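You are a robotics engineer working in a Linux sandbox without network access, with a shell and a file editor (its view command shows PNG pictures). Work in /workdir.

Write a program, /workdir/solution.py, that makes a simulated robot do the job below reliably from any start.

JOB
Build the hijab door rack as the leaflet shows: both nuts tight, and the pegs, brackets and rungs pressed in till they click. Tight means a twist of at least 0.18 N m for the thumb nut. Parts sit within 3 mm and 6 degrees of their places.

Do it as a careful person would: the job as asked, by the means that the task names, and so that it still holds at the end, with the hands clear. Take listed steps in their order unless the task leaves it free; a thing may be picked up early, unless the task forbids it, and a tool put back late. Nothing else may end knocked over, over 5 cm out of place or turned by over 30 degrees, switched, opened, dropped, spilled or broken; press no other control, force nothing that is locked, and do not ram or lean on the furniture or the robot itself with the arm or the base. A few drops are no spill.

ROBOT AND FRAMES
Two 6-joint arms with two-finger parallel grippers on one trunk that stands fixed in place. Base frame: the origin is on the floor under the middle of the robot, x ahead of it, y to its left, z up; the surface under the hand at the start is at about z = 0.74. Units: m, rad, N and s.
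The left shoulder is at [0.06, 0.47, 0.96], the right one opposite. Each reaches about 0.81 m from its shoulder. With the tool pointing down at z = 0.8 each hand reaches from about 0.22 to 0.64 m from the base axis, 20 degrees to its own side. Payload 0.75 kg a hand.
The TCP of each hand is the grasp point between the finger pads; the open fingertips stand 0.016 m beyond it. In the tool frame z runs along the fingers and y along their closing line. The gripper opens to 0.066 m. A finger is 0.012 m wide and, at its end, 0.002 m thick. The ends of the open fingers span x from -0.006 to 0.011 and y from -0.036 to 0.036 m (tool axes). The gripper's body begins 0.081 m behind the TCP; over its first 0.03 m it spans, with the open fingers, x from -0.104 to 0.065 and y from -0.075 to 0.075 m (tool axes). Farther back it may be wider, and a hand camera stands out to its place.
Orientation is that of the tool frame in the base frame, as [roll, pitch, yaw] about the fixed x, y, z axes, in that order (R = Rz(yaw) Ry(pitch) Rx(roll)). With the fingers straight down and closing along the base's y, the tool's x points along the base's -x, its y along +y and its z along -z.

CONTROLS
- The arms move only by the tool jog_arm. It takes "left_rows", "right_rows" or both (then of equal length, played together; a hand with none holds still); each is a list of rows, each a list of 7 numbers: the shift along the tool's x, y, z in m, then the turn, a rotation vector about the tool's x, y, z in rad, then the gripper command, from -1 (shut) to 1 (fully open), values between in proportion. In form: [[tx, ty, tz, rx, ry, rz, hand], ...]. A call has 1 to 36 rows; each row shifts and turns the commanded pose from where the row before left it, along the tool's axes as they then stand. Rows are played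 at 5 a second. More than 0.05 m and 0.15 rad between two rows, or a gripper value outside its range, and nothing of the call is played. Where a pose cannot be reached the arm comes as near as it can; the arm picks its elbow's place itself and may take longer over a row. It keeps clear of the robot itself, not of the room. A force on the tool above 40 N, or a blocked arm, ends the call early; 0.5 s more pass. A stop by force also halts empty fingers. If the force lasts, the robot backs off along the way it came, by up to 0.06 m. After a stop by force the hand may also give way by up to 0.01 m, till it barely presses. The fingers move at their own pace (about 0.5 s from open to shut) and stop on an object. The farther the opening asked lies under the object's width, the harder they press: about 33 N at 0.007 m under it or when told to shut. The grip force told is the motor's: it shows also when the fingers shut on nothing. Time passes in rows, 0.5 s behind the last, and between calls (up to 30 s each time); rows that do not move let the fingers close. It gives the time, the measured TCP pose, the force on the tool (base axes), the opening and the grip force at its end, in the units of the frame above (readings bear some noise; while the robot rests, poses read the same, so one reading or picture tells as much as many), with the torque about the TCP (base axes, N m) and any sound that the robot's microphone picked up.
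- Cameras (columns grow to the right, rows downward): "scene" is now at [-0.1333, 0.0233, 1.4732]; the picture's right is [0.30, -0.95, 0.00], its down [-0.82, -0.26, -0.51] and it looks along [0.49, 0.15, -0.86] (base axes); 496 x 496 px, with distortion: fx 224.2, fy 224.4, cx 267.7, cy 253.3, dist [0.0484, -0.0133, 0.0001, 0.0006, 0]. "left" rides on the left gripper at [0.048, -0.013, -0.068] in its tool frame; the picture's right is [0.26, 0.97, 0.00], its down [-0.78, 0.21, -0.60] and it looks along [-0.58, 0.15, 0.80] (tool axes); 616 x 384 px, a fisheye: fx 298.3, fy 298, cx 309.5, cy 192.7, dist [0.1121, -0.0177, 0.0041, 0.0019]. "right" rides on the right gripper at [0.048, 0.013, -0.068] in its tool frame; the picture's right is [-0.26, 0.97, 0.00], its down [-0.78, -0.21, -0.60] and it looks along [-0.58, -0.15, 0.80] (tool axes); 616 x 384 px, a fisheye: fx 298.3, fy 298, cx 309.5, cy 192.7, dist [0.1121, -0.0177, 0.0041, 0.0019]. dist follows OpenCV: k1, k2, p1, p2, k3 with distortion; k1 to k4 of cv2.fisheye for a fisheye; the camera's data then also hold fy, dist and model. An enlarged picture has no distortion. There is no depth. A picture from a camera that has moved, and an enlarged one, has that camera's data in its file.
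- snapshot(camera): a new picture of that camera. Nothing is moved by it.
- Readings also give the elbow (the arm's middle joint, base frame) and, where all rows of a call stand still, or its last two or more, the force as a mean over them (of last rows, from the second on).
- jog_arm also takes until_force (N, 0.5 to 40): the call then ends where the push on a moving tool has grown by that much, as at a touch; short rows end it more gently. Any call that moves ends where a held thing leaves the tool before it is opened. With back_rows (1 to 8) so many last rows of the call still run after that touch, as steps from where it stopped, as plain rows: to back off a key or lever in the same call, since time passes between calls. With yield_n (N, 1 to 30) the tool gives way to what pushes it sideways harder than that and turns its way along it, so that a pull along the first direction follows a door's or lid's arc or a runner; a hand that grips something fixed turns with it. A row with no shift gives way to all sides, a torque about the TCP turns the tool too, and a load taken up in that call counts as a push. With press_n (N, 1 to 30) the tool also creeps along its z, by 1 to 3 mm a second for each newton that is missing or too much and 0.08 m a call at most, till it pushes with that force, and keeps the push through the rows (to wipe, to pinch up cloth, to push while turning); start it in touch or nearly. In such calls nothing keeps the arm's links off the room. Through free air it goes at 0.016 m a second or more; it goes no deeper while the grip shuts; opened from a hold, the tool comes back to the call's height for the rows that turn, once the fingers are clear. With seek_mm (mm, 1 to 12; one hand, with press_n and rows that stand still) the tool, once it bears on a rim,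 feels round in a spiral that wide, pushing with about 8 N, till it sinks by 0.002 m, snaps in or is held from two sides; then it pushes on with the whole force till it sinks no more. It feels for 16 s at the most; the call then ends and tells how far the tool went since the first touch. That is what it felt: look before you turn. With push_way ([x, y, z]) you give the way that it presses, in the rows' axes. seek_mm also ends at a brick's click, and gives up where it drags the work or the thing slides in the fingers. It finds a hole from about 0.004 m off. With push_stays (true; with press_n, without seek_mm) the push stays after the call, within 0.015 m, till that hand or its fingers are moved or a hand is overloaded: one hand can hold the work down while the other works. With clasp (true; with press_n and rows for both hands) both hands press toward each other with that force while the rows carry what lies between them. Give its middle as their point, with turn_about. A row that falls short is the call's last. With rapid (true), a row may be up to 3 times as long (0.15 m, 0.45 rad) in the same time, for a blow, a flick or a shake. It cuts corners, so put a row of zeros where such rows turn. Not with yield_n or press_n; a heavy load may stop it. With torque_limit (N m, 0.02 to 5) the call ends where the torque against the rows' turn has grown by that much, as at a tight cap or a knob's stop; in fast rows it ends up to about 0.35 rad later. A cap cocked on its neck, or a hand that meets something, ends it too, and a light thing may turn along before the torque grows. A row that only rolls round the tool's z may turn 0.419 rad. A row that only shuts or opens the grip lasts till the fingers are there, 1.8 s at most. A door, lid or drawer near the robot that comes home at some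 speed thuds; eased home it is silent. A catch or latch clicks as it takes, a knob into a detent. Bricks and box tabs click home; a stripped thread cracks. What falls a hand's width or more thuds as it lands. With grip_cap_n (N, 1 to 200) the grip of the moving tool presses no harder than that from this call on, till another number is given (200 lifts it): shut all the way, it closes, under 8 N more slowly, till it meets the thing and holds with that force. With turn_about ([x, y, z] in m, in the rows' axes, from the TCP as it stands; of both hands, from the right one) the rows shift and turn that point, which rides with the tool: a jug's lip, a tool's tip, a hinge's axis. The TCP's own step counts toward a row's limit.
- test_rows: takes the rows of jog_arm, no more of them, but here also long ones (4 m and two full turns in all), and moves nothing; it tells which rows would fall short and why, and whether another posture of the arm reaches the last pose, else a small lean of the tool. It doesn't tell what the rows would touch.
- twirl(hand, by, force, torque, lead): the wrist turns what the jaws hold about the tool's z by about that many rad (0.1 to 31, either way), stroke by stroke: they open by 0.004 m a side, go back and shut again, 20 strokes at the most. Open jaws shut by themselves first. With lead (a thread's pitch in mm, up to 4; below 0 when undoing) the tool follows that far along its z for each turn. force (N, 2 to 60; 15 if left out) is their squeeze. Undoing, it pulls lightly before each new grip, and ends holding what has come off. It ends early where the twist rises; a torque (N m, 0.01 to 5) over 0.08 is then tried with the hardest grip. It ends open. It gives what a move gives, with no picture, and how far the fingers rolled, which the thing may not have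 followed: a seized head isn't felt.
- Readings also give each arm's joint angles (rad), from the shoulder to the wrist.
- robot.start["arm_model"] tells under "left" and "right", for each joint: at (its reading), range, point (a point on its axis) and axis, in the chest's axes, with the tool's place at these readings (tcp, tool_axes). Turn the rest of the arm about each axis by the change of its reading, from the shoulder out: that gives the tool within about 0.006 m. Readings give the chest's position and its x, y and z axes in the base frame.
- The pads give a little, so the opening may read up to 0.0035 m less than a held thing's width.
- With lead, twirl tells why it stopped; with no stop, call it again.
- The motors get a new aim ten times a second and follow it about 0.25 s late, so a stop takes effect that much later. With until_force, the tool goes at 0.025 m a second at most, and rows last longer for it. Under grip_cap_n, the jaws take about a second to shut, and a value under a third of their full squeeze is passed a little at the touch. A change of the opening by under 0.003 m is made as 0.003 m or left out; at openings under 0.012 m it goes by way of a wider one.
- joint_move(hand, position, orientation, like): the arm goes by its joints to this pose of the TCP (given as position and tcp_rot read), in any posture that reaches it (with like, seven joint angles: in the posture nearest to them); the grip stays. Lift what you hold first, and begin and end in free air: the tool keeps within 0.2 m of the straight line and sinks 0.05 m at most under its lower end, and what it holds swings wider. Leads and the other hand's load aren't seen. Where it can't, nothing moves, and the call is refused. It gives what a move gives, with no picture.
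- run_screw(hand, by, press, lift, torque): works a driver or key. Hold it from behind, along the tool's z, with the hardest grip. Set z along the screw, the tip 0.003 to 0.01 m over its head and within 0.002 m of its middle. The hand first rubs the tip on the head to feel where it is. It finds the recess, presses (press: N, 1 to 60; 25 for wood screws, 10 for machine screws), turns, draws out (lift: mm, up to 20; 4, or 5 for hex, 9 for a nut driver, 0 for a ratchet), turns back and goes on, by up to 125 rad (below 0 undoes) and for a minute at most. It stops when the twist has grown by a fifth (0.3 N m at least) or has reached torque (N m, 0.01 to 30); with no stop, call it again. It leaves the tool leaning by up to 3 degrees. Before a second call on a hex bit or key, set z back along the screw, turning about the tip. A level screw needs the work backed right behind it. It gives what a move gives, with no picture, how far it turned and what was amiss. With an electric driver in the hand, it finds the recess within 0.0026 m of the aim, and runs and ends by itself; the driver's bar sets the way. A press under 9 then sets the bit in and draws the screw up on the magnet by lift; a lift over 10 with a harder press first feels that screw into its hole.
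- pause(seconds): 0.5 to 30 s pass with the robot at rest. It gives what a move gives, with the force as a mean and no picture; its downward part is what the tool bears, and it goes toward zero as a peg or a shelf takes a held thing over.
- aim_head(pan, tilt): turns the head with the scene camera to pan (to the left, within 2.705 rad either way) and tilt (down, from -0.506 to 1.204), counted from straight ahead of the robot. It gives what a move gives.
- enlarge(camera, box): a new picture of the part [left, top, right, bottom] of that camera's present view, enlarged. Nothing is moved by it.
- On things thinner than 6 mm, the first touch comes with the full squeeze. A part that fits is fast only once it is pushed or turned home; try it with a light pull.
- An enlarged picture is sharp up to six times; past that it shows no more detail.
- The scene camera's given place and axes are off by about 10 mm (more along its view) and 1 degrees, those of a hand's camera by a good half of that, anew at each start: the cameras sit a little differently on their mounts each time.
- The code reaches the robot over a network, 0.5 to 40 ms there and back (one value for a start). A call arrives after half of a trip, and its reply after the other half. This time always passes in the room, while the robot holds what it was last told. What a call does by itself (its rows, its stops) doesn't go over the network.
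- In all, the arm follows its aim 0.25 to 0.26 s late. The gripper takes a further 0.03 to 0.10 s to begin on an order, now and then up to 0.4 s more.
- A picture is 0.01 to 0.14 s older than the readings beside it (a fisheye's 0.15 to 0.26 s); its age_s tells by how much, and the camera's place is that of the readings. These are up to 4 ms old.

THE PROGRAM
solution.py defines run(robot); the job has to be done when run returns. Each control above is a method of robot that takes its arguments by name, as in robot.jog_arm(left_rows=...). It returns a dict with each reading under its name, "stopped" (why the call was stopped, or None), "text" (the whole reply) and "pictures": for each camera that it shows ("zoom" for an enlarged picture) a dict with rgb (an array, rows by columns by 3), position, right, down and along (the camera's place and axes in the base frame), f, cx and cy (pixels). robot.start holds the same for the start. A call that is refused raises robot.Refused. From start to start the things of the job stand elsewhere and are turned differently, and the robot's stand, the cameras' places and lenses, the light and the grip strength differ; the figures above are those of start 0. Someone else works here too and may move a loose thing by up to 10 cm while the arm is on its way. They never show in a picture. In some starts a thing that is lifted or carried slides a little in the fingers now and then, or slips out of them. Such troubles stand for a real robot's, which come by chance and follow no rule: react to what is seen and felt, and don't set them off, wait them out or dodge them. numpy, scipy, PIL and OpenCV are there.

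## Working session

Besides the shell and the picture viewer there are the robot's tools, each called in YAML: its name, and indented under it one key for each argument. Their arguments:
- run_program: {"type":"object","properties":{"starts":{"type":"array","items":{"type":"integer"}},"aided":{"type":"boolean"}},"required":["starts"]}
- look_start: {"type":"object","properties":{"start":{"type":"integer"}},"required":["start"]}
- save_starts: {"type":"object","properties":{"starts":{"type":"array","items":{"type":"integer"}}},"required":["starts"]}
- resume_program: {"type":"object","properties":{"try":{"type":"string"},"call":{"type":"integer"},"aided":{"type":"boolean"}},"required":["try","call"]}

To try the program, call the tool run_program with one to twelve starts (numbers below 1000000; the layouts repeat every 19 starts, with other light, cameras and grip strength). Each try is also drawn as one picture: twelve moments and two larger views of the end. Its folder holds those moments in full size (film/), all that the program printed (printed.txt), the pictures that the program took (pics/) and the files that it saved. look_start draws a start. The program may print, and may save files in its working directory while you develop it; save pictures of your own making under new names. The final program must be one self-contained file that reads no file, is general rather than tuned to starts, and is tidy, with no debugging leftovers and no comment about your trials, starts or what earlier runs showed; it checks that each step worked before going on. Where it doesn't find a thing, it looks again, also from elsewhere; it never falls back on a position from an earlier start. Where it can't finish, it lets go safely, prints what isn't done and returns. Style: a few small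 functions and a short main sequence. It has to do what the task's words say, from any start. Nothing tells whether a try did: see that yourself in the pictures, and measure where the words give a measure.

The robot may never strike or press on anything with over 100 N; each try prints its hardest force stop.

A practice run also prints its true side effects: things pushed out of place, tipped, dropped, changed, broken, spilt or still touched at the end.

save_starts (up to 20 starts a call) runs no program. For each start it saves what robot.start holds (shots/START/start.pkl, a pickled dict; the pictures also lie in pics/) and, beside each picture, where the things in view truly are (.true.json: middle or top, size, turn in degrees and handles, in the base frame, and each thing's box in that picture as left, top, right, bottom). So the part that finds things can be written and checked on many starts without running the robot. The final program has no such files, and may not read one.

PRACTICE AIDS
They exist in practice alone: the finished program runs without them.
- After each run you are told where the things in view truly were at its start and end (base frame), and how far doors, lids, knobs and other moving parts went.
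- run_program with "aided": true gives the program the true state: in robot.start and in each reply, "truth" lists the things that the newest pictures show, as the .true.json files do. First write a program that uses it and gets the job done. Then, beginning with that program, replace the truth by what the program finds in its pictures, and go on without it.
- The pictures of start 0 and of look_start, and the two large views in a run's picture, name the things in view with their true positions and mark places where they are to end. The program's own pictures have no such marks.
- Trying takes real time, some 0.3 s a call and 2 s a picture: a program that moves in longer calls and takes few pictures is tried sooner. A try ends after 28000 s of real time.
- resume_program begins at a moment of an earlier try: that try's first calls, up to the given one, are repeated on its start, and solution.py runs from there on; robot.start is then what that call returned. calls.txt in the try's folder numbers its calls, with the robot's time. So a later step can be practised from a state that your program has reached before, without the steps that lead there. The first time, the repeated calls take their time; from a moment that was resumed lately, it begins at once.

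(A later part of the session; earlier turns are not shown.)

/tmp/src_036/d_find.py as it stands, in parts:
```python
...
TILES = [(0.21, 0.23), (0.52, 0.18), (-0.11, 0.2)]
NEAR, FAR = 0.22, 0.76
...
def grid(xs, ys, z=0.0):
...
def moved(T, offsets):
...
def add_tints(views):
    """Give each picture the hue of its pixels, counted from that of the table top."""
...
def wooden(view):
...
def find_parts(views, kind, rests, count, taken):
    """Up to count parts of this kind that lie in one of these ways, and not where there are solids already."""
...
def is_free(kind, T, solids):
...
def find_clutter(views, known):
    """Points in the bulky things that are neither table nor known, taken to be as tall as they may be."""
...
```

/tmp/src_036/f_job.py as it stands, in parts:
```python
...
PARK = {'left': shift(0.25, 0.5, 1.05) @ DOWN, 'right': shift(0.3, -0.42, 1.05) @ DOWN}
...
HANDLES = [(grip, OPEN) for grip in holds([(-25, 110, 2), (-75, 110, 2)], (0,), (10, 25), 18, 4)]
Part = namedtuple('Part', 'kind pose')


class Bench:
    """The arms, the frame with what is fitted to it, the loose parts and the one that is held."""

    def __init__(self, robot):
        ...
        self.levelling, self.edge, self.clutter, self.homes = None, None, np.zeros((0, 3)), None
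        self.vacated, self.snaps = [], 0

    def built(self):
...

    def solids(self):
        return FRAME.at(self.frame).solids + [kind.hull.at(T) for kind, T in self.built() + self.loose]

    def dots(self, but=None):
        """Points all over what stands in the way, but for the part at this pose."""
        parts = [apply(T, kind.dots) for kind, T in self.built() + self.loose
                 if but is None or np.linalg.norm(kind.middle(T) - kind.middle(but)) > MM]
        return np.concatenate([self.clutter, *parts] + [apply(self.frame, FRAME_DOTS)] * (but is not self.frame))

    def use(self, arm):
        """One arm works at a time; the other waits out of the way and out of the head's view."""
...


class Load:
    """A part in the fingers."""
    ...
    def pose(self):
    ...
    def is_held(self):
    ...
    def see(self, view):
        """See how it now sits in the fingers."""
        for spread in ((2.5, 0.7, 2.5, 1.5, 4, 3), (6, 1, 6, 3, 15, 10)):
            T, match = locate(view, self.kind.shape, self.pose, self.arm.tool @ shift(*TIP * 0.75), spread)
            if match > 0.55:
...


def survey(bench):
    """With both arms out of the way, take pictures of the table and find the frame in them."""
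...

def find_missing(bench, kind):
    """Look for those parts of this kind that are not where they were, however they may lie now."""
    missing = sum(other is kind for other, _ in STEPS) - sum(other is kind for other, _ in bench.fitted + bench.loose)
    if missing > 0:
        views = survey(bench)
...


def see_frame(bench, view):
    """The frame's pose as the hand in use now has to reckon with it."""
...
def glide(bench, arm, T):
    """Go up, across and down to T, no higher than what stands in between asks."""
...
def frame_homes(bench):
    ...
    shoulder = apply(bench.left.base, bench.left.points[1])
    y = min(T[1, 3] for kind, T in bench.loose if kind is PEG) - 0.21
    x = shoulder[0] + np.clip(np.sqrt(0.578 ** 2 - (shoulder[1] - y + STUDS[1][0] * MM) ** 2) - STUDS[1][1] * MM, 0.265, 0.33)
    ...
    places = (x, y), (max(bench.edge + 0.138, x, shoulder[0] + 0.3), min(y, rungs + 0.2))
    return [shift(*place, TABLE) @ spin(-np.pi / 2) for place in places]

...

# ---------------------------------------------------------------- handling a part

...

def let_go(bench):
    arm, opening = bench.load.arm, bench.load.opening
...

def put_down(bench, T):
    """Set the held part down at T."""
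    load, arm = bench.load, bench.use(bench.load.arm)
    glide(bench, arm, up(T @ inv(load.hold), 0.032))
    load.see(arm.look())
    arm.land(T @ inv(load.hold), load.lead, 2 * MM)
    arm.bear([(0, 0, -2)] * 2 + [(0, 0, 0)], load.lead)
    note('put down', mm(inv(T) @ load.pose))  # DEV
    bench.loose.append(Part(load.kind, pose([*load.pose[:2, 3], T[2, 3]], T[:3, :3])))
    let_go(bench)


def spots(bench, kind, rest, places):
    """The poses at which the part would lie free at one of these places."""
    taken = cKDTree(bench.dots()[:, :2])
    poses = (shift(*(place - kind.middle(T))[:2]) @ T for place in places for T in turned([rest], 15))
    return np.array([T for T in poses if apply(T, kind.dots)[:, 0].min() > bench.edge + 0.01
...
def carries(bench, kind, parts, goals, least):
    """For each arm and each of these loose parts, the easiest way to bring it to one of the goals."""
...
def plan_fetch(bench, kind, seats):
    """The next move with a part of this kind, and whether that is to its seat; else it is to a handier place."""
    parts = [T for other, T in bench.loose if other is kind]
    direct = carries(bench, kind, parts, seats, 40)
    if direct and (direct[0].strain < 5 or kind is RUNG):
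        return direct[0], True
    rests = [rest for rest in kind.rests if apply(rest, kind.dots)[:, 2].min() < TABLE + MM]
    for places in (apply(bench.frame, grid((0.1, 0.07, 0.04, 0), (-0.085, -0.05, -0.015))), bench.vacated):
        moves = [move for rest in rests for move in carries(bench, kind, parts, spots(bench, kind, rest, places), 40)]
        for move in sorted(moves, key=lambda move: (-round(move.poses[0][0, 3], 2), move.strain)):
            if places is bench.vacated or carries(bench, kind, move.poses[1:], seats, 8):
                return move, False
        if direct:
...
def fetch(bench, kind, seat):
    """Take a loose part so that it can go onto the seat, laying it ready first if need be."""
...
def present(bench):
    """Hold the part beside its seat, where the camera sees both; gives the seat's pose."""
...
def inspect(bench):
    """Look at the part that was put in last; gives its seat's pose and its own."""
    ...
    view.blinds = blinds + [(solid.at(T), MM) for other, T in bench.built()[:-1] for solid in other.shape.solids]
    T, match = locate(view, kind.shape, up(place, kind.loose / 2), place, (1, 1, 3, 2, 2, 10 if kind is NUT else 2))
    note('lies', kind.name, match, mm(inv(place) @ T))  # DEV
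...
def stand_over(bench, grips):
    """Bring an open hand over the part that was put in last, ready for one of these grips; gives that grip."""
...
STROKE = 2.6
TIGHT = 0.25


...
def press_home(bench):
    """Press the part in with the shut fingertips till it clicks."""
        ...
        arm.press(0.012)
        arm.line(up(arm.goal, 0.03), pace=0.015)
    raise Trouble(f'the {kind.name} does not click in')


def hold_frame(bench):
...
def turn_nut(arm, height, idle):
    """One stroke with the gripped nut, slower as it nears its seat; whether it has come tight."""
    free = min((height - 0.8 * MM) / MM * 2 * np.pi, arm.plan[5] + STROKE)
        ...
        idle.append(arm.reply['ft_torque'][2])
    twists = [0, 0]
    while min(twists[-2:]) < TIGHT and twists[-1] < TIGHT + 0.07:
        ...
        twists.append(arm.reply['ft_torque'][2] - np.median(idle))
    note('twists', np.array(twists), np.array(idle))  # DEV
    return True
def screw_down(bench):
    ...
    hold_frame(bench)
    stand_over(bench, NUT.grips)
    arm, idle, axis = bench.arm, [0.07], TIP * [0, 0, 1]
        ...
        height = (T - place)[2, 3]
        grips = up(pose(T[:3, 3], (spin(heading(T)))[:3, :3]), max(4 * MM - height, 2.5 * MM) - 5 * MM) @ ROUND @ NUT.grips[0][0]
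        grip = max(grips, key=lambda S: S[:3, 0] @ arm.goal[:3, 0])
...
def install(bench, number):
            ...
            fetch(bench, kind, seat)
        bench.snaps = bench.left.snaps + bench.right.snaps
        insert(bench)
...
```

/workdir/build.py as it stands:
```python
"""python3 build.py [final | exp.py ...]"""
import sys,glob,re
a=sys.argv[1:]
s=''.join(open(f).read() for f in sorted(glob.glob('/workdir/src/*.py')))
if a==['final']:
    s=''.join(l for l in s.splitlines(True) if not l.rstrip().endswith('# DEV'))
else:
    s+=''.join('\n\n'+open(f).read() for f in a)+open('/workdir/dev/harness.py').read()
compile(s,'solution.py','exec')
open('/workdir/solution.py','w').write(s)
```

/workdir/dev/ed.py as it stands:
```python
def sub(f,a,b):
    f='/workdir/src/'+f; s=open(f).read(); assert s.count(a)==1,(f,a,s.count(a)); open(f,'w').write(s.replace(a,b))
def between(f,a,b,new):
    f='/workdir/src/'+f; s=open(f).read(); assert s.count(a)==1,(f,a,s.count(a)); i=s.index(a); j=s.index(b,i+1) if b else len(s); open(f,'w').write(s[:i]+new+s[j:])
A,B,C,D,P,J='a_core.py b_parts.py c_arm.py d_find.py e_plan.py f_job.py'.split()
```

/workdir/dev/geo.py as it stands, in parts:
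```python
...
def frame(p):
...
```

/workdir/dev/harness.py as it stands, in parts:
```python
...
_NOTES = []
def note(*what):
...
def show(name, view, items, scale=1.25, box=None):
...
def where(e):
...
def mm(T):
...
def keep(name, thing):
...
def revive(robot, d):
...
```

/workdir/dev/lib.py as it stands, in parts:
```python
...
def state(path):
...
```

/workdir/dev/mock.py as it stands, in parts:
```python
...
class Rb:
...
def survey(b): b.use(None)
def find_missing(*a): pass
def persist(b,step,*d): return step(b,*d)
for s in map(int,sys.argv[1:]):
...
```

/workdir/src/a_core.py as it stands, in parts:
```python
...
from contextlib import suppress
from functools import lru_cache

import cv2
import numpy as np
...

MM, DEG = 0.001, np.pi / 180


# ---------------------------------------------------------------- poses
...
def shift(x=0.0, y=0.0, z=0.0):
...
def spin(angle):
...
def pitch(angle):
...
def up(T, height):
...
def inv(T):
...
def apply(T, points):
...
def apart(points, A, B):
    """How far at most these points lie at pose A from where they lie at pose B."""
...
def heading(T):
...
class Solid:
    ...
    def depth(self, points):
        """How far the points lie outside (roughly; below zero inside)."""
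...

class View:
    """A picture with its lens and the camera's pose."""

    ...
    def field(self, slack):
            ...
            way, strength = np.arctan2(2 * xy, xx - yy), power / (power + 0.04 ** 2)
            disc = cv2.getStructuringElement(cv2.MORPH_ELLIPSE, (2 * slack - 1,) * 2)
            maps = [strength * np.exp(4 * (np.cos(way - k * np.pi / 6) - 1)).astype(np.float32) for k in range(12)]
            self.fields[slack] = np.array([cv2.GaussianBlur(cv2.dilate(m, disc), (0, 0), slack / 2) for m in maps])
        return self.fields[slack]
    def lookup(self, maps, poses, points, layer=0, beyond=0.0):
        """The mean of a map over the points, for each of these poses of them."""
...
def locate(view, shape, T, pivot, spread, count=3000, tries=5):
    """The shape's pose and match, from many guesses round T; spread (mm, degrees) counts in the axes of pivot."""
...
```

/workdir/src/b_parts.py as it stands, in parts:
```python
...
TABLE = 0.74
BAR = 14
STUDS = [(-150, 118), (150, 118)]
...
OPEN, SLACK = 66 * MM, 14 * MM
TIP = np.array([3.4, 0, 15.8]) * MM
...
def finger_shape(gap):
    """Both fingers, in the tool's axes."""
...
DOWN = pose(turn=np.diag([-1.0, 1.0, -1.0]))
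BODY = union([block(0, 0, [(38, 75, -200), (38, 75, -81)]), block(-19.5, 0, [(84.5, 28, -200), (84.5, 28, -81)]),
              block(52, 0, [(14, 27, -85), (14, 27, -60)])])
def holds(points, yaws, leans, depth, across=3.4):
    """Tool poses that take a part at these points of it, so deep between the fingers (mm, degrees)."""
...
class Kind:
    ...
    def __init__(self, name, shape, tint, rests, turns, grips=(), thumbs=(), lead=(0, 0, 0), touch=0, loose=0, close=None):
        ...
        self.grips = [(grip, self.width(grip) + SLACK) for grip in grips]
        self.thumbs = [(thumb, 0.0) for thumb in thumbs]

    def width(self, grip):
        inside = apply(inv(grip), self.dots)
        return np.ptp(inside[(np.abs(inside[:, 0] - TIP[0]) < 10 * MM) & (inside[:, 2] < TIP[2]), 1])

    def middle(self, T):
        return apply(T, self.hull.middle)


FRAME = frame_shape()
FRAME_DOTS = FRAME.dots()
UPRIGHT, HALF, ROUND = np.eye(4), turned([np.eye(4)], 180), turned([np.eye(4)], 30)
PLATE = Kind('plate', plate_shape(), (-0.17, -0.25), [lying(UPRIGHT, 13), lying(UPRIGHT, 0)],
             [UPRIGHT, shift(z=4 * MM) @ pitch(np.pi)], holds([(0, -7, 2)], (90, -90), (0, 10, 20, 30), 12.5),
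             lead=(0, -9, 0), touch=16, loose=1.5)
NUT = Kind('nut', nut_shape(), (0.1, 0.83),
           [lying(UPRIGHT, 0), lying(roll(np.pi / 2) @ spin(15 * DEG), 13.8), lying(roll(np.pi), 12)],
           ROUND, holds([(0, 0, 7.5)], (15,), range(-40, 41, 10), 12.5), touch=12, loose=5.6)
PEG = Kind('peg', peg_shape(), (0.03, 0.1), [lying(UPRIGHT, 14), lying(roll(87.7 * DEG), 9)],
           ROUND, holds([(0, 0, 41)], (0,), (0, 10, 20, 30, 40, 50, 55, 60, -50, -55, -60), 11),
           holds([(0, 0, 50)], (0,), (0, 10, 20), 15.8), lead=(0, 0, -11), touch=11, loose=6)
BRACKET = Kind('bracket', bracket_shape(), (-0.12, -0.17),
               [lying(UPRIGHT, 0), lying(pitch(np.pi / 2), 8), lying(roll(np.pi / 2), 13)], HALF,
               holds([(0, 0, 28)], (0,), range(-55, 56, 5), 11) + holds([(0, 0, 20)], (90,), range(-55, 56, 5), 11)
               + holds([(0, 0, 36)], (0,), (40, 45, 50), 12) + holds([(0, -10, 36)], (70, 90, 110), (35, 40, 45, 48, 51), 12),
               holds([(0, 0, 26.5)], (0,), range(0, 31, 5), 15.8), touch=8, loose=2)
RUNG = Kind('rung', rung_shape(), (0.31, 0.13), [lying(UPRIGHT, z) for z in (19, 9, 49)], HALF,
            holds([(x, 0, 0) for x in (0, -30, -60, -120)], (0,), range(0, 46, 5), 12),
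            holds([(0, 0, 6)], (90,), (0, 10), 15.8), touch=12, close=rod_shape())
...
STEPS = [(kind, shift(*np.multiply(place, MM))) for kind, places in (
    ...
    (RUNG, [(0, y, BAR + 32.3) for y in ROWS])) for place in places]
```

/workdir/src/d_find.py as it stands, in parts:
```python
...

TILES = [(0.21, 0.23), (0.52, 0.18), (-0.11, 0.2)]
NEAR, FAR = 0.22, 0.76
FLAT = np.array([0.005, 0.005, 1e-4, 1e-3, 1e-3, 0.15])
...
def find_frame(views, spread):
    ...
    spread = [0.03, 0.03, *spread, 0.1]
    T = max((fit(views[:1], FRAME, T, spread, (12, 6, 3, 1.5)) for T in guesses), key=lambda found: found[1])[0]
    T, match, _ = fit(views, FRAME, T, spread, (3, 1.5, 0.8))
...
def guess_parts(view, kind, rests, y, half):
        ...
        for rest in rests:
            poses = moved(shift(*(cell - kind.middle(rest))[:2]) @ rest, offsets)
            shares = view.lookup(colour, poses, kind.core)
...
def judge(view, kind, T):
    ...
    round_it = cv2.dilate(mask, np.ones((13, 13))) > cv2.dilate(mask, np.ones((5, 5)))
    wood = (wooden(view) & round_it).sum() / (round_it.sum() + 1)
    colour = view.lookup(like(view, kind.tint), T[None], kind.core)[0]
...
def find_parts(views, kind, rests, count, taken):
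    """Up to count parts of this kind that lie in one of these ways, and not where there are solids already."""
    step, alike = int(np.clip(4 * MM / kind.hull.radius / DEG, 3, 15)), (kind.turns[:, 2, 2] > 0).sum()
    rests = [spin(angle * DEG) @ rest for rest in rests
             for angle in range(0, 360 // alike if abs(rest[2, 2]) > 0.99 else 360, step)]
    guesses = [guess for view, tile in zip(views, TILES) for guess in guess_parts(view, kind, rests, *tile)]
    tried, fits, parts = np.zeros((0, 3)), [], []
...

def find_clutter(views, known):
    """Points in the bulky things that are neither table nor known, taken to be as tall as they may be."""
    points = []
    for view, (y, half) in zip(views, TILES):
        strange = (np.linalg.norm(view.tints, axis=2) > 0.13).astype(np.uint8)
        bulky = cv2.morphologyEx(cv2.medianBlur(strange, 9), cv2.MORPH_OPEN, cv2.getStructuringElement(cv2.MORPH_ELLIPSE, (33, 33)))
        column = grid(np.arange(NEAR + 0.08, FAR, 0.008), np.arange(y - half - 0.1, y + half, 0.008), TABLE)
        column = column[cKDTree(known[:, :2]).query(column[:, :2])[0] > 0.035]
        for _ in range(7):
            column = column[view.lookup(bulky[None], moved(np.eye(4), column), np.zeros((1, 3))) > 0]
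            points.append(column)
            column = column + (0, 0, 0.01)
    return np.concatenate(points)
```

```bash
cd /workdir && python3 - <<'E'
exec(open('/workdir/dev/ed.py').read())
# ---- parts
sub(B,"""ROUND, holds([(0, 0, 7.5)], (15,), range(-40, 41, 10), 12.5), touch=12, loose=5.6)""",
"""ROUND, holds([(0, 0, 7.5)], (15,), range(-50, 51, 10), 12.5) + holds([(0, 0, 6)], (15,), (-140, 140), 12.5),
           touch=12, loose=5.6)""")
sub(B,"""    def middle(self, T):
        return apply(T, self.hull.middle)
""","""    def middle(self, T):
        return apply(T, self.hull.middle)

    def centred(self, T, spot):
        \"\"\"The pose T, slid along the table till the part's middle is over the spot.\"\"\"
        return shift(*(spot - self.middle(T))[:2]) @ T

    def headings(self, rests, step):
        \"\"\"These ways to lie, each turned every way that makes a difference, in steps of so many degrees.\"\"\"
        alike = (self.turns[:, 2, 2] > 0).sum()
        return [spin(angle * DEG) @ rest for rest in rests
                for angle in range(0, 360 // alike if abs(rest[2, 2]) > 0.99 else 360, step)]
""")
sub(B,"""        self.thumbs = [(thumb, 0.0) for thumb in thumbs]
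""","""        self.thumbs = [(thumb, 0.0) for thumb in thumbs]
        self.on_table = [rest for rest in rests if apply(rest, self.dots)[:, 2].min() < TABLE + MM]
        self.anyhow = self.on_table + [up(rest, BAR * MM) for rest in self.on_table] + [
            rest for rest in rests if apply(rest, self.dots)[:, 2].min() >= TABLE + MM]
""")
sub(B,"for z in (19, 9, 49)]","for z in (19, 9, 46.3)]")
# ---- finder
sub(D,"(-0.11, 0.2)]","(-0.13, 0.22)]")
sub(D,"poses = moved(shift(*(cell - kind.middle(rest))[:2]) @ rest, offsets)","poses = moved(kind.centred(rest, cell), offsets)")
between(D,"    step, alike = int(np.clip","    guesses = [guess for","    rests = kind.headings(rests, int(np.clip(4 * MM / kind.hull.radius / DEG, 3, 15)))\n")
sub(D,"wood = (wooden(view) & round_it).sum() / (round_it.sum() + 1)","wood = max((wooden(view) & round_it).sum() / (round_it.sum() + 1), 0.3)")
between(D,"def find_clutter",None,'''def find_clutter(views, known):
    """Points in the bulky things that are neither table nor known, taken to be as tall as they may be."""
    points = []
    for view, (y, half) in zip(views, TILES):
        strange = (np.linalg.norm(view.tints, axis=2) > 0.13).astype(np.uint8)
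        bulky = cv2.morphologyEx(cv2.medianBlur(strange, 9), cv2.MORPH_OPEN, disc(33))
        column = grid(np.arange(NEAR + 0.08, FAR, 0.008), np.arange(y - half - 0.1, y + half, 0.008), TABLE)
        column = column[cKDTree(known[:, :2]).query(column[:, :2])[0] > 0.035]
        for _ in range(7):
            column = column[view.lookup(bulky[None], moved(np.eye(4), column), np.zeros((1, 3))) > 0]
            points.append(column)
            column = column + (0, 0, 0.01)
    return np.concatenate(points)
''')
sub(A,"""            disc = cv2.getStructuringElement(cv2.MORPH_ELLIPSE, (2 * slack - 1,) * 2)
""","")
sub(A,"cv2.dilate(m, disc)","cv2.dilate(m, disc(2 * slack - 1))")
sub(A,"""class View:
""","""def disc(size):
    return cv2.getStructuringElement(cv2.MORPH_ELLIPSE, (size, size))


class View:
""")
# ---- job
sub(J,"T, match = locate(view, self.kind.shape, self.pose,","T, match = locate(view, self.kind.close, self.pose,")
between(J,"def find_missing","def see_frame",'''def sight_rungs(bench):
    """See anew where the rungs lie along their length, which only the head's camera can tell."""
    views = survey(bench)
    for k, (kind, T) in enumerate(bench.loose):
        if kind is RUNG:
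            S, match = max((locate(view, kind.shape, T, T, (8, 2, 0.1, 0.1, 0.1, 0.5)) for view in views), key=MATCH)
            note('sighted', match, mm(inv(T) @ S))  # DEV
            bench.loose[k] = Part(kind, S if match > 0.45 else T)


''')
between(J,"# ---------------------------------------------------------------- handling a part","def let_go",'''# ---------------------------------------------------------------- looking for a lost part

def overlook(bench):
    """Pictures of the whole table by the hands' cameras, which see behind what the head's cannot."""
    views = []
    for y, _ in TILES:
        arm = bench.use(bench.left if y > 0 else bench.right)
        arm.opening = OPEN
        glide(bench, arm, arm.nearer(shift(0.4, y, 0.97) @ pitch(15 * DEG) @ DOWN))
        views.append(arm.look())
        add_tints(views[-1:])
    keep('overlook', dict(zooms=[view.picture for view in views], cameras=[view.camera for view in views]))  # DEV
    return views


def examine(bench, kind, spot):
    """Look from near by whether a part of this kind lies at the spot, and how."""
    choices = (choose(arm, LOOKOUTS, [shift(*spot) @ ROUND], bench.dots()) for arm in (bench.left, bench.right))
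    choice = min(filter(None, choices), key=lambda choice: choice.strain, default=None)
    if choice:
        arm, arm.opening = bench.use(choice.arm), OPEN
        glide(bench, arm, choice.poses[0] @ choice.grip)
        view, guesses = arm.look(), [kind.centred(T, spot) for T in kind.headings(kind.anyhow, 15)]
        keep('examine', dict(picture=view.picture, camera=view.camera, blinds=[(s.corners, m) for s, m in view.blinds], spot=spot, kind=kind.name))  # DEV
        T, match = max((locate(view, kind.close, T, shift(*kind.middle(T)), (8, 8, 1, 3, 3, 6), 800, 2) for T in guesses), key=MATCH)
        note('EXAMINED', kind.name, match, kind.middle(T) / MM, T[2, :3])  # DEV
        show('examined', view, [(kind.shape, T)])  # DEV
        if match > 0.55 and is_free(kind, T, bench.solids()):
            bench.loose.append(Part(kind, T))


def find_missing(bench, kind):
    """Look for those parts of this kind that are not where they were, however they may lie now."""
    for look in (survey, overlook):
        if bench.missing(kind):
            for T in find_parts(look(bench), kind, kind.anyhow, bench.missing(kind) + 3, bench.solids()):
                if bench.missing(kind):
                    examine(bench, kind, kind.middle(T))


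# ---------------------------------------------------------------- handling a part

def take(bench, kind, choice):
    """Pick up the part at the choice's first pose."""
    arm, noted, grip = bench.use(choice.arm), choice.poses[0], choice.grip
    arm.opening = choice.opening
    glide(bench, arm, up(noted @ grip @ shift(z=-0.025), 0.015))
    view, bench.loose = arm.look(), others(bench.loose, noted)
    spread = (4, 4, 0.7, 0.2, 0.2, 1) if kind is RUNG else (4, 4, 1.5, 0.5, 0.5, 6)
    T, match = locate(view, kind.close, noted, shift(*kind.middle(noted)), spread)
    show('loose', view, [(kind.shape, T)])  # DEV
    if match < 0.45:
        raise Trouble(f'the {kind.name} is not where it was')
    if np.linalg.norm(kind.middle(T) - kind.middle(noted)) > 8 * MM:
        bench.loose.append(Part(kind, T))
        raise Trouble(f'the {kind.name} has shifted')
    arm.land(T @ grip, TIP, 1.5 * MM)
    arm.grip(0)
    bench.load = Load(choice, kind, T)
    note('gripped', arm.gap / MM, (choice.opening - SLACK) / MM, mm(inv(T @ grip) @ arm.tool))  # DEV
    if not bench.load.is_held():
        raise Trouble(f'the {kind.name} is not in the fingers')
    arm.line(up(arm.goal, 0.025), pace=0.008)
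    if kind is BRACKET:
        bench.vacated.append(T[:3, 3])


''')
sub(J,'''        parts = [apply(T, kind.dots) for kind, T in self.built() + self.loose
                 if but is None or np.linalg.norm(kind.middle(T) - kind.middle(but)) > MM]
''','''        parts = [apply(T, kind.dots) for kind, T in others(self.built() + self.loose, but)]
''')
sub(J,'''class Bench:
''','''def others(parts, but):
    """These parts, but for the one at this pose."""
    return [Part(kind, T) for kind, T in parts if but is None or np.linalg.norm(kind.middle(T) - kind.middle(but)) > MM]


class Bench:
''')
sub(J,'''    def solids(self):
''','''    def missing(self, kind):
        return sum(other is kind for other, _ in STEPS) - sum(other is kind for other, _ in self.fitted + self.loose)

    def solids(self):
''')
sub(J,"Part = namedtuple('Part', 'kind pose')\n","LOOKOUTS = [(grip, OPEN) for grip in holds([(0, 0, 0)], (0,), (0, 20, 40), 76)]\nPart = namedtuple('Part', 'kind pose')\n")
sub(A,"MM, DEG = 0.001, np.pi / 180\n","MM, DEG = 0.001, np.pi / 180\nMATCH = itemgetter(1)\n")
sub(A,"from functools import lru_cache\n","from functools import lru_cache\nfrom operator import itemgetter\n")
sub(D,"key=lambda found: found[1])[0]","key=MATCH)[0]")
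between(J,"def put_down","def spots",'''def put_down(bench, T):
    """Set the held part down at T."""
    load, arm, kind = bench.load, bench.use(bench.load.arm), bench.load.kind
    tool = T @ inv(load.hold)
    glide(bench, arm, up(tool, 0.032))
    with suppress(Trouble):
        load.see(arm.look())
    arm.land(pose(kind.middle(T) - kind.middle(tool @ load.hold)) @ tool, load.lead, 2 * MM)
    arm.bear([(0, 0, -2)] * 2 + [(0, 0, 0)], load.lead)
    note('put down', mm(inv(T) @ load.pose))  # DEV
    bench.loose.append(Part(kind, kind.centred(T, kind.middle(load.pose))))
    let_go(bench)


''')
sub(J,"poses = (shift(*(place - kind.middle(T))[:2]) @ T for place in places","poses = (kind.centred(T, place) for place in places")
sub(J,"""    rests = [rest for rest in kind.rests if apply(rest, kind.dots)[:, 2].min() < TABLE + MM]
""","")
sub(J,"moves = [move for rest in rests for","moves = [move for rest in kind.on_table for")
sub(J,"""            if places is bench.vacated or carries(bench, kind, move.poses[1:], seats, 8):
""","""            righted = move.poses[1][2, 2] > move.poses[0][2, 2] + 0.5
            if places is bench.vacated or carries(bench, kind, move.poses[1:], seats, 40 if righted else 8):
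""")
sub(J,"""        find_missing(bench, kind)
        choice, ready""","""        find_missing(bench, kind)
        if kind is RUNG:
            sight_rungs(bench)
        choice, ready""")
between(J,"    y = min(T[1, 3] for kind, T in bench.loose if kind is PEG) - 0.21","    return [shift(*place",'''    rungs = max((apply(T, kind.dots)[:, 1].max() for kind, T in bench.loose if kind is RUNG), default=-1)
    y = min([T[1, 3] - (0.21 if kind is PEG else 0.19) for kind, T in bench.loose
             if kind in (PEG, NUT) and T[1, 3] > bench.frame[1, 3]], default=bench.frame[1, 3])
    y = max(y, rungs + 0.175)
    x = shoulder[0] + np.clip(np.sqrt(0.578 ** 2 - (shoulder[1] - y + STUDS[1][0] * MM) ** 2) - STUDS[1][1] * MM, 0.265, 0.33)
    places = (x, y), (max(bench.edge + 0.138, x, shoulder[0] + 0.3), np.clip(rungs + 0.2, y - 0.06, y))
''')
sub(J,"T, match = locate(view, kind.shape, up(place, kind.loose / 2), place,","T, match = locate(view, kind.close, up(place, kind.loose / 2), place,")
sub(J,"TIGHT = 0.25\n","TIGHT = 0.28\nWRENCH = holds([(0, 0, 5)], (15,), (0,), 16, 0)[0]\n")
sub(J,"stand_over(bench, NUT.grips)","stand_over(bench, [(WRENCH, 0.042)])")
sub(J,"@ ROUND @ NUT.grips[0][0]","@ ROUND @ WRENCH")
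between(J,"    twists = [0, 0]","    note('twists'",'''    twists, narrowest = [0, 0], arm.gap
    while np.mean(twists[-2:]) < TIGHT and (arm.gap < narrowest + 0.8 * MM or max(twists) < 0.21):
        if arm.plan[5] < 0.05 - STROKE:
            return False
        arm.wind((4 if max(twists[-3:]) > 0.1 else 12) * DEG)
        twists.append(arm.reply['ft_torque'][2] - np.median(idle))
        narrowest = min(narrowest, arm.gap)
''')
sub(J,'''"""One stroke with the gripped nut, slower as it nears its seat; whether it has come tight."""''',
'''"""One stroke with the gripped nut, slower as it nears its seat.

    Tells whether it has come tight: the twist has risen far enough, or so far that the nut forces the jaws apart.
    """''')
sub(J,"""        arm.line(up(arm.goal, 0.03), pace=0.015)
    raise Trouble(f'the {kind.name} does not click in')""","""        arm.line(up(arm.goal, 0.03), pace=0.015)
    if kind is not PEG and (T - place)[2, 3] > 3 * MM:
        bench.loose.append(Part(bench.fitted.pop().kind, T))
    raise Trouble(f'the {kind.name} does not click in')""")
E
python3 build.py && grep -n "def press_home" -A18 src/f_job.py
```

```text
445:def press_home(bench):
446-    """Press the part in with the shut fingertips till it clicks."""
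447-    kind = bench.fitted[-1].kind
448-    for _ in range(4):
449-        thumb, arm = stand_over(bench, kind.thumbs), bench.arm
450-        place, T = inspect(bench)
451-        if bench.left.snaps + bench.right.snaps > bench.snaps and (T - place)[2, 3] < 3 * MM:
452-            return
453-        arm.opening = 0
454-        arm.land(pose(apply(T @ thumb, TIP) - apply(place @ thumb, TIP)) @ place @ thumb, TIP, 1.2 * MM, MM)
455-        arm.press(0.012)
456-        arm.line(up(arm.goal, 0.03), pace=0.015)
457-    if kind is not PEG and (T - place)[2, 3] > 3 * MM:
458-        bench.loose.append(Part(bench.fitted.pop().kind, T))
459-    raise Trouble(f'the {kind.name} does not click in')
460-
461-
462-def hold_frame(bench):
463-    """Bear on the frame's side with the right fingertips, so that it does not turn with the nut."""
```

```bash
cd /workdir && python3 - <<'E'
exec(open('/workdir/dev/ed.py').read())
between(J,"def press_home","def hold_frame",'''def press_home(bench):
    """Press the part in with the shut fingertips till it clicks; one that stays stuck on top is to be taken anew."""
    kind = bench.fitted[-1].kind
    for presses in range(6):
        thumb, arm = stand_over(bench, kind.thumbs), bench.arm
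        place, T = inspect(bench)
        clicked, proud = bench.clicks() > bench.heard, (T - place)[2, 3] > 3 * MM
        if clicked and not proud:
            return
        if proud and not clicked and presses > 1 and kind is not PEG:
            bench.loose.append(Part(bench.fitted.pop().kind, T))
            break
        arm.opening = 0
        arm.land(pose(apply(T @ thumb, TIP) - apply(place @ thumb, TIP)) @ place @ thumb, TIP, 1.2 * MM, MM)
        arm.press(0.012)
        arm.line(up(arm.goal, 0.03), pace=0.015)
    raise Trouble(f'the {kind.name} does not click in')


''')
sub(J,"        self.vacated, self.snaps = [], 0\n","""        self.vacated, self.heard = [], 0

    def clicks(self):
        return self.left.snaps + self.right.snaps
""")
sub(J,"bench.snaps = bench.left.snaps + bench.right.snaps","bench.heard = bench.clicks()")
sub(J,"""    parts = [T for other, T in bench.loose if other is kind]
    direct""","""    parts = [T for other, T in bench.loose if other is kind]
    parts = [T for T in parts if FRAME_HULL.depth(apply(inv(bench.frame), kind.middle(T)[None] * (1, 1, 0) + (0, 0, TABLE + MM))) < 0] or parts
    direct""")
sub(J,"""    parts = [T for T in parts if FRAME_HULL.depth(apply(inv(bench.frame), kind.middle(T)[None] * (1, 1, 0) + (0, 0, TABLE + MM))) < 0] or parts
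""","""    in_the_way = [T for T in parts if (np.abs(kind.middle(inv(bench.frame) @ T)) < FRAME_DOTS.max(0))[:2].all()]
    parts = in_the_way or parts
""")
E
python3 - <<'E'
exec(open('/workdir/dev/lib.py').read())
for f in sorted(glob.glob('/workdir/runs/036_*/k*_state0.pkl')):
    b=state(f); c=b.clutter; w=c[c[:,1]>0.45]
    print(f[22:29], len(c), len(w), w[:,1].min().round(3) if len(w) else None, w[:,0].min().round(2) if len(w) else None, w[:,0].max().round(2) if len(w) else None,[T[:2,3].round(2) for k,T in b.loose if k is NUT])
E
```

```text
t20/k00 9804 1407 0.672 0.3 0.76 [array([0.34, 0.46]), array([0.29, 0.46])]
t22/k00 6280 1446 0.456 0.3 0.76 [array([0.32, 0.56]), array([0.39, 0.52])]
t23/k00 6457 1129 0.456 0.3 0.76 [array([0.3 , 0.54]), array([0.37, 0.54])]
t25/k00 8414 420 0.688 0.3 0.76 [array([0.4 , 0.54]), array([0.32, 0.54])]
t26/k00 10760 1417 0.456 0.3 0.76 [array([0.38, 0.52]), array([0.37, 0.58])]
t27/k00 5987 1309 0.672 0.3 0.76 [array([0.48, 0.54]), array([0.31, 0.57])]
t30/k00 7359 888 0.456 0.3 0.76 [array([0.4 , 0.54]), array([0.31, 0.56])]
t32/k00 7764 1204 0.68 0.3 0.76 [array([0.3 , 0.51]), array([0.38, 0.5 ])]
t34/k00 11028 3810 0.456 0.3 0.76 [array([0.28, 0.46]), array([0.3 , 0.38])]
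t35/k00 5782 812 0.688 0.3 0.76 [array([0.28, 0.54]), array([0.34, 0.53])]
t36/k00 6346 0 None None None [array([0.3 , 0.42]), array([0.3 , 0.52])]
t37/k00 11630 1348 0.456 0.3 0.76 [array([0.32, 0.52]), array([0.42, 0.56])]
```

```bash
cd /workdir && python3 - <<'E'
exec(open('/workdir/dev/ed.py').read())
sub(D,"""            column = column + (0, 0, 0.01)
    return np.concatenate(points)""","""            column = column + (0, 0, 0.01)
    points = np.concatenate(points)
    wall = points[(points[:, 1] > WALL) & (points[:, 2] == TABLE)]
    return np.concatenate([points] + [wall + (0, 0, z) for z in np.arange(0.08, 0.25, 0.02)])""")
sub(D,"NEAR, FAR = 0.22, 0.76","NEAR, FAR, WALL = 0.22, 0.76, 0.66")
s=open('/workdir/dev/mock.py').read()
s=s.replace("def find_missing(*a): pass","def find_missing(*a): pass\ndef sight_rungs(b): b.use(None)")
open('/workdir/dev/mock.py','w').write(s)
E
(python3 dev/mock.py 0 1 2 3 4 5 6 7 8 > /tmp/m1.txt 2>&1 & python3 dev/mock.py 9 10 11 12 13 14 15 16 17 18 > /tmp/m2.txt 2>&1; wait); cat /tmp/m1.txt /tmp/m2.txt | cut -c1-260
```

```text
0 27s [0.36 0.22] [0.39 0.2 ] ok plL0/0 plL1/10 SR2/20 brL1/0 SR2/20 brL1/0 SR2/20 brL0/5 brR3/25 brR2/15 brR1/5 ruL3/10 ruL7/25 ruR5/25
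1 24s [0.36 0.23] [0.39 0.22] ok plL0/0 plL1/10 brL4/25 SR2/20 brL0/0 SR2/20 brL0/5 brR4/30 brR3/20 brR2/10 ruL2/15 ruL5/20 ruR6/30
2 35s [0.39 0.25] [0.39 0.23] ok plL0/0 plL1/10 SR3/25 brL0/0 SR3/25 brL0/0 SR3/25 brL0/5 brL4/30 brR3/15 brR2/10 ruL2/10 ruL4/15 ruR7/20
3 28s [0.36 0.22] [0.39 0.22] ok plL0/0 plL1/10 SR4/30 brL1/0 SR2/20 brL0/0 SR2/20 brL0/5 brR4/30 brR2/15 brR1/10 ruL4/20 ruL8/20 ruR6/30
4 27s [0.37 0.23] [0.37 0.23] ok plL0/0 plL1/10 brL3/15 SR3/25 brL0/0 SR3/25 brL1/5 SR3/20 brL1/0 brR2/20 brR1/10 ruL6/25 ruR8/25 ruR7/20
5 34s [0.38 0.25] [0.39 0.21] ok plL0/0 plL1/10 SR5/35 brL1/0 SR3/25 brL1/0 SR2/20 brL0/5 SR2/20 brL1/0 brR1/15 brR1/10 ruL3/15 ruL6/25 ruR6/30
6 26s [0.37 0.23] [0.39 0.21] ok plL0/0 plL1/10 SR7/40 brL1/0 SR2/20 brL1/0 SR2/20 brL1/5 brR4/25 brR2/15 brR1/10 ruL2/15 ruL6/20 ruR6/30
7 28s [0.37 0.23] [0.39 0.21] ok plL0/0 plL1/10 SR8/40 brL0/0 SR3/25 brL1/0 SR2/20 brL1/5 brR4/25 brR1/15 brR1/5 ruL2/10 ruL5/20 ruR5/30
8 30s [0.37 0.24] [0.37 0.24] ok plL0/0 plL2/20 brL5/30 SR5/30 brL0/0 SR3/25 brL1/5 SR3/25 brL0/0 brR2/20 brR2/10 ruL2/10 ruL3/15 ruR7/20
9 34s [0.37 0.24] [0.39 0.21] ok plL0/0 plL1/10 SR2/20 brL0/0 SR2/20 brL1/0 SR2/20 brL1/5 brR4/25 brR2/15 brR1/10 ruL3/10 ruL7/25 ruR5/30
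10 27s [0.36 0.23] [0.39 0.2 ] ok plL0/0 plL1/10 SR5/35 brL1/0 SR4/25 brL1/0 SR2/15 brL1/5 brR3/25 brR1/15 brR1/5 ruL2/15 ruL6/25 ruR5/25
11 31s [0.38 0.24] [0.39 0.22] ok plL0/0 plL1/10 SR2/20 brL0/0 SR2/20 brL0/0 SR2/20 brL0/5 brR4/30 brR2/20 brR2/10 ruL2/15 ruL5/20 ruR6/30
12 21s [0.38 0.25] [0.39 0.22] ok plL0/0 plL1/10 brL1/15 SR5/35 brL1/0 SR2/20 brL1/5 brR4/25 brR2/15 brR1/10 ruL4/15 ruL8/30 ruR6/30
13 27s [0.37 0.23] [0.39 0.21] ok plL0/0 plL1/10 SR5/35 brL1/0 SR6/35 brL1/0 SR2/20 brL0/5 brR4/25 brR2/15 brR1/10 ruL3/15 ruL6/25 ruR6/30
14 31s [0.35 0.21] [0.39 0.21] ok plL0/0 plL1/10 SR3/25 brL0/0 SR2/20 brL1/0 SR2/20 brL0/5 brL4/25 brR1/15 brR1/10 ruL3/15 ruL6/25 ruR6/30
15 25s [0.33 0.17] [0.36 0.17] ok plL0/0 plL1/10 SR8/40 brL1/0 SR0/10 brL0/0 SR1/10 brL1/5 brR1/15 brR1/5 brR0/0 ruL5/20 ruR4/25 ruR3/15
16 30s [0.38 0.24] [0.39 0.21] ok plL0/0 plL1/10 SR9/45 brL1/0 SR2/20 brL1/0 SR2/20 brL0/5 brR4/25 brR1/15 brR1/10 ruL2/15 ruL6/20 ruR6/30
17 33s [0.36 0.23] [0.39 0.23] ok plL0/0 plL1/10 SR3/25 brL0/0 SR3/25 brL0/0 SR2/25 brL0/5 brL5/35 brR2/20 brR1/10 ruL2/15 ruL5/20 ruR7/20
18 34s [0.38 0.24] [0.39 0.22] ok plL0/0 plL1/10 SR5/35 brL1/0 SR11/48 brL1/0 SR2/20 brL0/5 SR3/20 brL0/0 brR2/15 brR1/10 ruL3/15 ruL7/25 ruR6/30
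```

```bash
cd /workdir && cat > dev/mock2.py <<'E'
import sys
src=open('/workdir/dev/mock.py').read().split('for s in map(int')[0]; exec(src)
rng=np.random.default_rng(int(sys.argv[1]))
for trial in range(int(sys.argv[2])):
    s=int(rng.choice([20,22,23,25,26,27,30,32,34,35,36,37])); name=sys.argv[3]; kind={k.name:k for k,_ in STEPS}[name]
    n={'plate':0,'nut':2+trial%2,'peg':4+trial%5,'bracket':9+trial%6,'rung':15}[name]
    fs=glob.glob(f'/workdir/runs/036_start{s}/k*_state{n}.pkl')
    if not fs: continue
    d=pickle.load(open(fs[0],'rb')); B=revive(Rb(),d); _NOTES.clear()
    for a in (B.left,B.right): a.was=0; a.opening=OPEN; a.travel(PARK[a.hand])
    B.arm=None
    if name in('peg','bracket','rung'): B.frame=B.homes[1]
    B.loose=[p for p in B.loose if p.kind is not kind]
    while True:
        rest=kind.anyhow[int(rng.choice(eval(sys.argv[4])))]
        T=kind.centred(spin(rng.uniform(0,7))@rest,np.r_[rng.uniform(.28,.52),rng.uniform(*{'bracket':(-.15,.3),'rung':(-.1,.2)}.get(name,(.1,.55))),0])
        if cKDTree(B.dots()).query(apply(T,kind.dots))[0].min()>.004 and is_free(kind,T,B.solids()): break
    B.loose.append(Part(kind,T)); t0=time.time()
    try: fetch(B,kind,STEPS[n][1]); present(B); end='ok'
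    except Trouble as e: end='TROUBLE '+str(e)+' '+where(e)
    w=[l.split() for l in _NOTES if 'FETCH' in l or 'STAGE' in l]
    print(s,n,f'{time.time()-t0:.0f}s',kind.middle(T)[:2],round(T[2,2]),'gap',round(cKDTree(B.dots(T)).query(apply(T,kind.dots))[0].min()/MM),end,' '.join(f'{l[1][0]}{l[3][0].upper()}{float(l[4]):.0f}/{float(l[-1]):.0f}' for l in w),flush=True)
E
(python3 dev/mock2.py 1 16 nut "[2]" > /tmp/m1.txt 2>&1 & python3 dev/mock2.py 2 16 nut "[0,1]" > /tmp/m2.txt 2>&1; wait); cat /tmp/m1.txt /tmp/m2.txt | cut -c1-160
```

```text
27 2 0s [0.31 0.53] -1 gap 82 TROUBLE no nut is within reach fetch/plan_fetch 
30 3 0s [0.38 0.47] -1 gap 7 TROUBLE no nut is within reach fetch/plan_fetch 
25 2 1s [0.29 0.44] -1 gap 22 TROUBLE no nut is within reach fetch/plan_fetch 
26 3 1s [0.39 0.16] -1 gap 36 TROUBLE no nut is within reach fetch/plan_fetch 
26 2 0s [0.4  0.54] -1 gap 76 TROUBLE no nut is within reach fetch/plan_fetch 
26 3 0s [0.32 0.54] -1 gap 64 TROUBLE no nut is within reach fetch/plan_fetch 
27 2 0s [0.39 0.13] -1 gap 22 TROUBLE no nut is within reach fetch/plan_fetch 
30 3 0s [0.49 0.49] -1 gap 16 TROUBLE no nut is within reach fetch/plan_fetch 
36 2 0s [0.45 0.48] -1 gap 6 TROUBLE no nut is within reach fetch/plan_fetch 
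36 3 0s [0.48 0.5 ] -1 gap 12 TROUBLE no nut is within reach fetch/plan_fetch 
20 2 0s [0.3  0.47] -1 gap 74 TROUBLE no nut is within reach fetch/plan_fetch 
32 3 1s [0.37 0.24] -1 gap 73 TROUBLE no nut is within reach fetch/plan_fetch 
20 2 1s [0.38 0.15] -1 gap 46 TROUBLE no nut is within reach fetch/plan_fetch 
34 3 1s [0.37 0.43] -1 gap 17 TROUBLE no nut is within reach fetch/plan_fetch 
30 2 1s [0.36 0.34] -1 gap 21 TROUBLE no nut is within reach fetch/plan_fetch 
32 3 1s [0.3  0.22] -1 gap 32 TROUBLE no nut is within reach fetch/plan_fetch 
36 2 0s [0.44 0.35] 0 gap 6 TROUBLE no nut is within reach fetch/plan_fetch 
25 3 1s [0.44 0.29] 1 gap 11 ok FL0/10
23 2 1s [0.4 0.5] 1 gap 29 ok FL0/0
23 3 2s [0.31 0.15] 0 gap 31 ok SL9/40 FL0/10
37 2 4s [0.44 0.48] 1 gap 8 ok FL0/10
32 3 0s [0.33 0.15] 0 gap 44 TROUBLE no nut is within reach fetch/plan_fetch 
26 2 0s [0.39 0.5 ] 0 gap 40 TROUBLE no nut is within reach fetch/plan_fetch 
20 3 2s [0.38 0.19] 0 gap 51 ok SL9/40 FL0/10
37 2 1s [0.42 0.15] 1 gap 25 ok FL0/0
22 3 0s [0.3 0.3] 1 gap 36 ok FL1/10
30 2 0s [0.4  0.52] 1 gap 42 ok FL0/0
35 3 0s [0.43 0.33] 0 gap 29 TROUBLE no nut is within reach fetch/plan_fetch 
30 2 2s [0.45 0.35] 0 gap 19 ok FL8/50
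22 3 1s [0.5  0.45] 1 gap 11 ok FL2/20
22 2 0s [0.28 0.47] 1 gap 28 ok FL1/10
30 3 0s [0.37 0.26] 1 gap 86 ok FL0/10
```

```bash
cd /workdir && python3 - <<'E'
exec(open('/workdir/dev/lib.py').read())
B=state('/workdir/runs/036_start32/k*_state3.pkl'); print(B.left.limits)
B.loose=[p for p in B.loose if p.kind is not NUT]
for ri,gi in ((2,-1),(2,-2),(1,-1),(1,-2),(1,0),(1,10),(1,1),(1,9)):
    g,o=NUT.grips[gi]; T0=NUT.centred(NUT.rests[ri],np.r_[.37,.24,0]); out=[]
    P=[NUT.centred(spin(a*DEG)@S,np.r_[.37,.24,0]) for S in (T0@ROUND if ri==1 else [T0]) for a in range(0,360,30) if abs((S@g)[2,1])<.1 and (S@g)[2,2]<0]
    W=P[0]@g
    print('rest',ri,'grip',gi,'lean',round(np.arccos(-W[2,2])/DEG),'xz',W[2,0].round(2),[round((apply(W,s.corners)[:,2].min()-TABLE)/MM,1) for s in BODY.solids+finger_shape(o).solids], round(o/MM))
    print('    ',[(round(heading((S@g)[:3,2:])/DEG),round(B.left.strain((S@g)[None])[0],1),B.left.reaches(S@g)) for S in P])
E
```

```text
[[-3.05 -1.82  0.03 -3.05 -1.83 -3.05]
 [ 3.05  1.22  3.11  3.05  2.2   3.05]]
rest 2 grip -1 lean 40 xz 0.64 [np.float64(51.0), np.float64(8.6), np.float64(83.8), np.float64(0.4), np.float64(26.1), np.float64(0.4), np.float64(26.1)] 41
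     [(-15, np.float64(6.1), False), (15, np.float64(4.6), True), (45, np.float64(3.9), True), (75, np.float64(3.4), True), (105, np.float64(3.2), True), (135, np.float64(3.1), True), (165, np.float64(3.1), True), (-165, np.float64(3.2), True), (-135, np.float64(3.6), True), (-105, np.float64(4.1), True), (-75, np.float64(5.1), True), (-45, np.float64(7.1), True)]
rest 2 grip -2 lean 40 xz -0.64 [np.float64(55.4), np.float64(38.0), np.float64(21.3), np.float64(0.4), np.float64(31.0), np.float64(0.4), np.float64(31.0)] 41
     [(165, np.float64(6.7), True), (-165, np.float64(5.7), True), (-135, np.float64(4.9), True), (-105, np.float64(4.1), True), (-75, np.float64(3.5), True), (-45, np.float64(3.3), False), (-15, np.float64(3.3), True), (15, np.float64(3.7), True), (45, np.float64(4.4), True), (75, np.float64(5.2), True), (105, np.float64(6.1), True), (135, np.float64(7.1), False)]
rest 1 grip -1 lean 50 xz -0.77 [np.float64(47.4), np.float64(26.7), np.float64(12.4), np.float64(8.0), np.float64(29.6), np.float64(8.0), np.float64(29.6)] 41
     [(-90, np.float64(5.6), True), (-60, np.float64(5.3), False), (-30, np.float64(5.6), False), (0, np.float64(5.2), True), (30, np.float64(5.9), True), (60, np.float64(6.6), True), (90, np.float64(7.5), True), (120, np.float64(8.4), True), (150, np.float64(8.9), False), (180, np.float64(8.0), True), (-150, np.float64(7.1), True), (-120, np.float64(6.3), True)]
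rest 1 grip -2 lean 50 xz 0.77 [np.float64(42.2), np.float64(-8.4), np.float64(86.9), np.float64(8.0), np.float64(25.7), np.float64(8.0), np.float64(25.7)] 41
     [(-90, np.float64(6.2), True), (-60, np.float64(7.8), True), (-30, np.float64(9.5), True), (0, np.float64(6.8), True), (30, np.float64(5.8), True), (60, np.float64(5.3), True), (90, np.float64(5.0), True), (120, np.float64(4.8), True), (150, np.float64(4.8), True), (180, np.float64(4.8), True), (-150, np.float64(5.1), True), (-120, np.float64(5.5), True)]
rest 1 grip 0 lean 40 xz -0.64 [np.float64(63.2), np.float64(45.8), np.float64(29.1), np.float64(8.2), np.float64(38.8), np.float64(8.2), np.float64(38.8)] 41
     [(90, np.float64(5.7), True), (120, np.float64(6.6), True), (150, np.float64(7.2), False), (-180, np.float64(6.2), True), (-150, np.float64(5.3), True), (-120, np.float64(4.5), True), (-90, np.float64(3.8), True), (-60, np.float64(3.3), True), (-30, np.float64(3.4), False), (0, np.float64(3.4), True), (30, np.float64(4.1), True), (60, np.float64(4.8), True)]
rest 1 grip 10 lean 40 xz 0.64 [np.float64(58.8), np.float64(16.4), np.float64(91.6), np.float64(8.2), np.float64(33.9), np.float64(8.2), np.float64(33.9)] 41
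     [(90, np.float64(3.3), True), (120, np.float64(3.1), True), (150, np.float64(3.0), True), (-180, np.float64(3.1), True), (-150, np.float64(3.4), True), (-120, np.float64(3.8), True), (-90, np.float64(4.5), True), (-60, np.float64(6.0), True), (-30, np.float64(7.4), False), (0, np.float64(5.2), True), (30, np.float64(4.2), True), (60, np.float64(3.6), True)]
rest 1 grip 1 lean 50 xz -0.77 [np.float64(47.4), np.float64(26.7), np.float64(12.4), np.float64(8.0), np.float64(29.6), np.float64(8.0), np.float64(29.6)] 41
     [(90, np.float64(7.5), True), (120, np.float64(8.4), True), (150, np.float64(8.9), False), (-180, np.float64(8.0), True), (-150, np.float64(7.1), True), (-120, np.float64(6.3), True), (-90, np.float64(5.6), True), (-60, np.float64(5.4), False), (-30, np.float64(5.8), False), (0, np.float64(5.2), True), (30, np.float64(5.9), True), (60, np.float64(6.7), True)]
rest 1 grip 9 lean 50 xz 0.77 [np.float64(42.2), np.float64(-8.4), np.float64(86.9), np.float64(8.0), np.float64(25.7), np.float64(8.0), np.float64(25.7)] 41
     [(90, np.float64(5.0), True), (120, np.float64(4.8), True), (150, np.float64(4.8), True), (-180, np.float64(4.8), True), (-150, np.float64(5.1), True), (-120, np.float64(5.5), True), (-90, np.float64(6.1), True), (-60, np.float64(7.9), True), (-30, np.float64(9.7), True), (0, np.float64(6.8), True), (30, np.float64(5.8), True), (60, np.float64(5.3), True)]
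```

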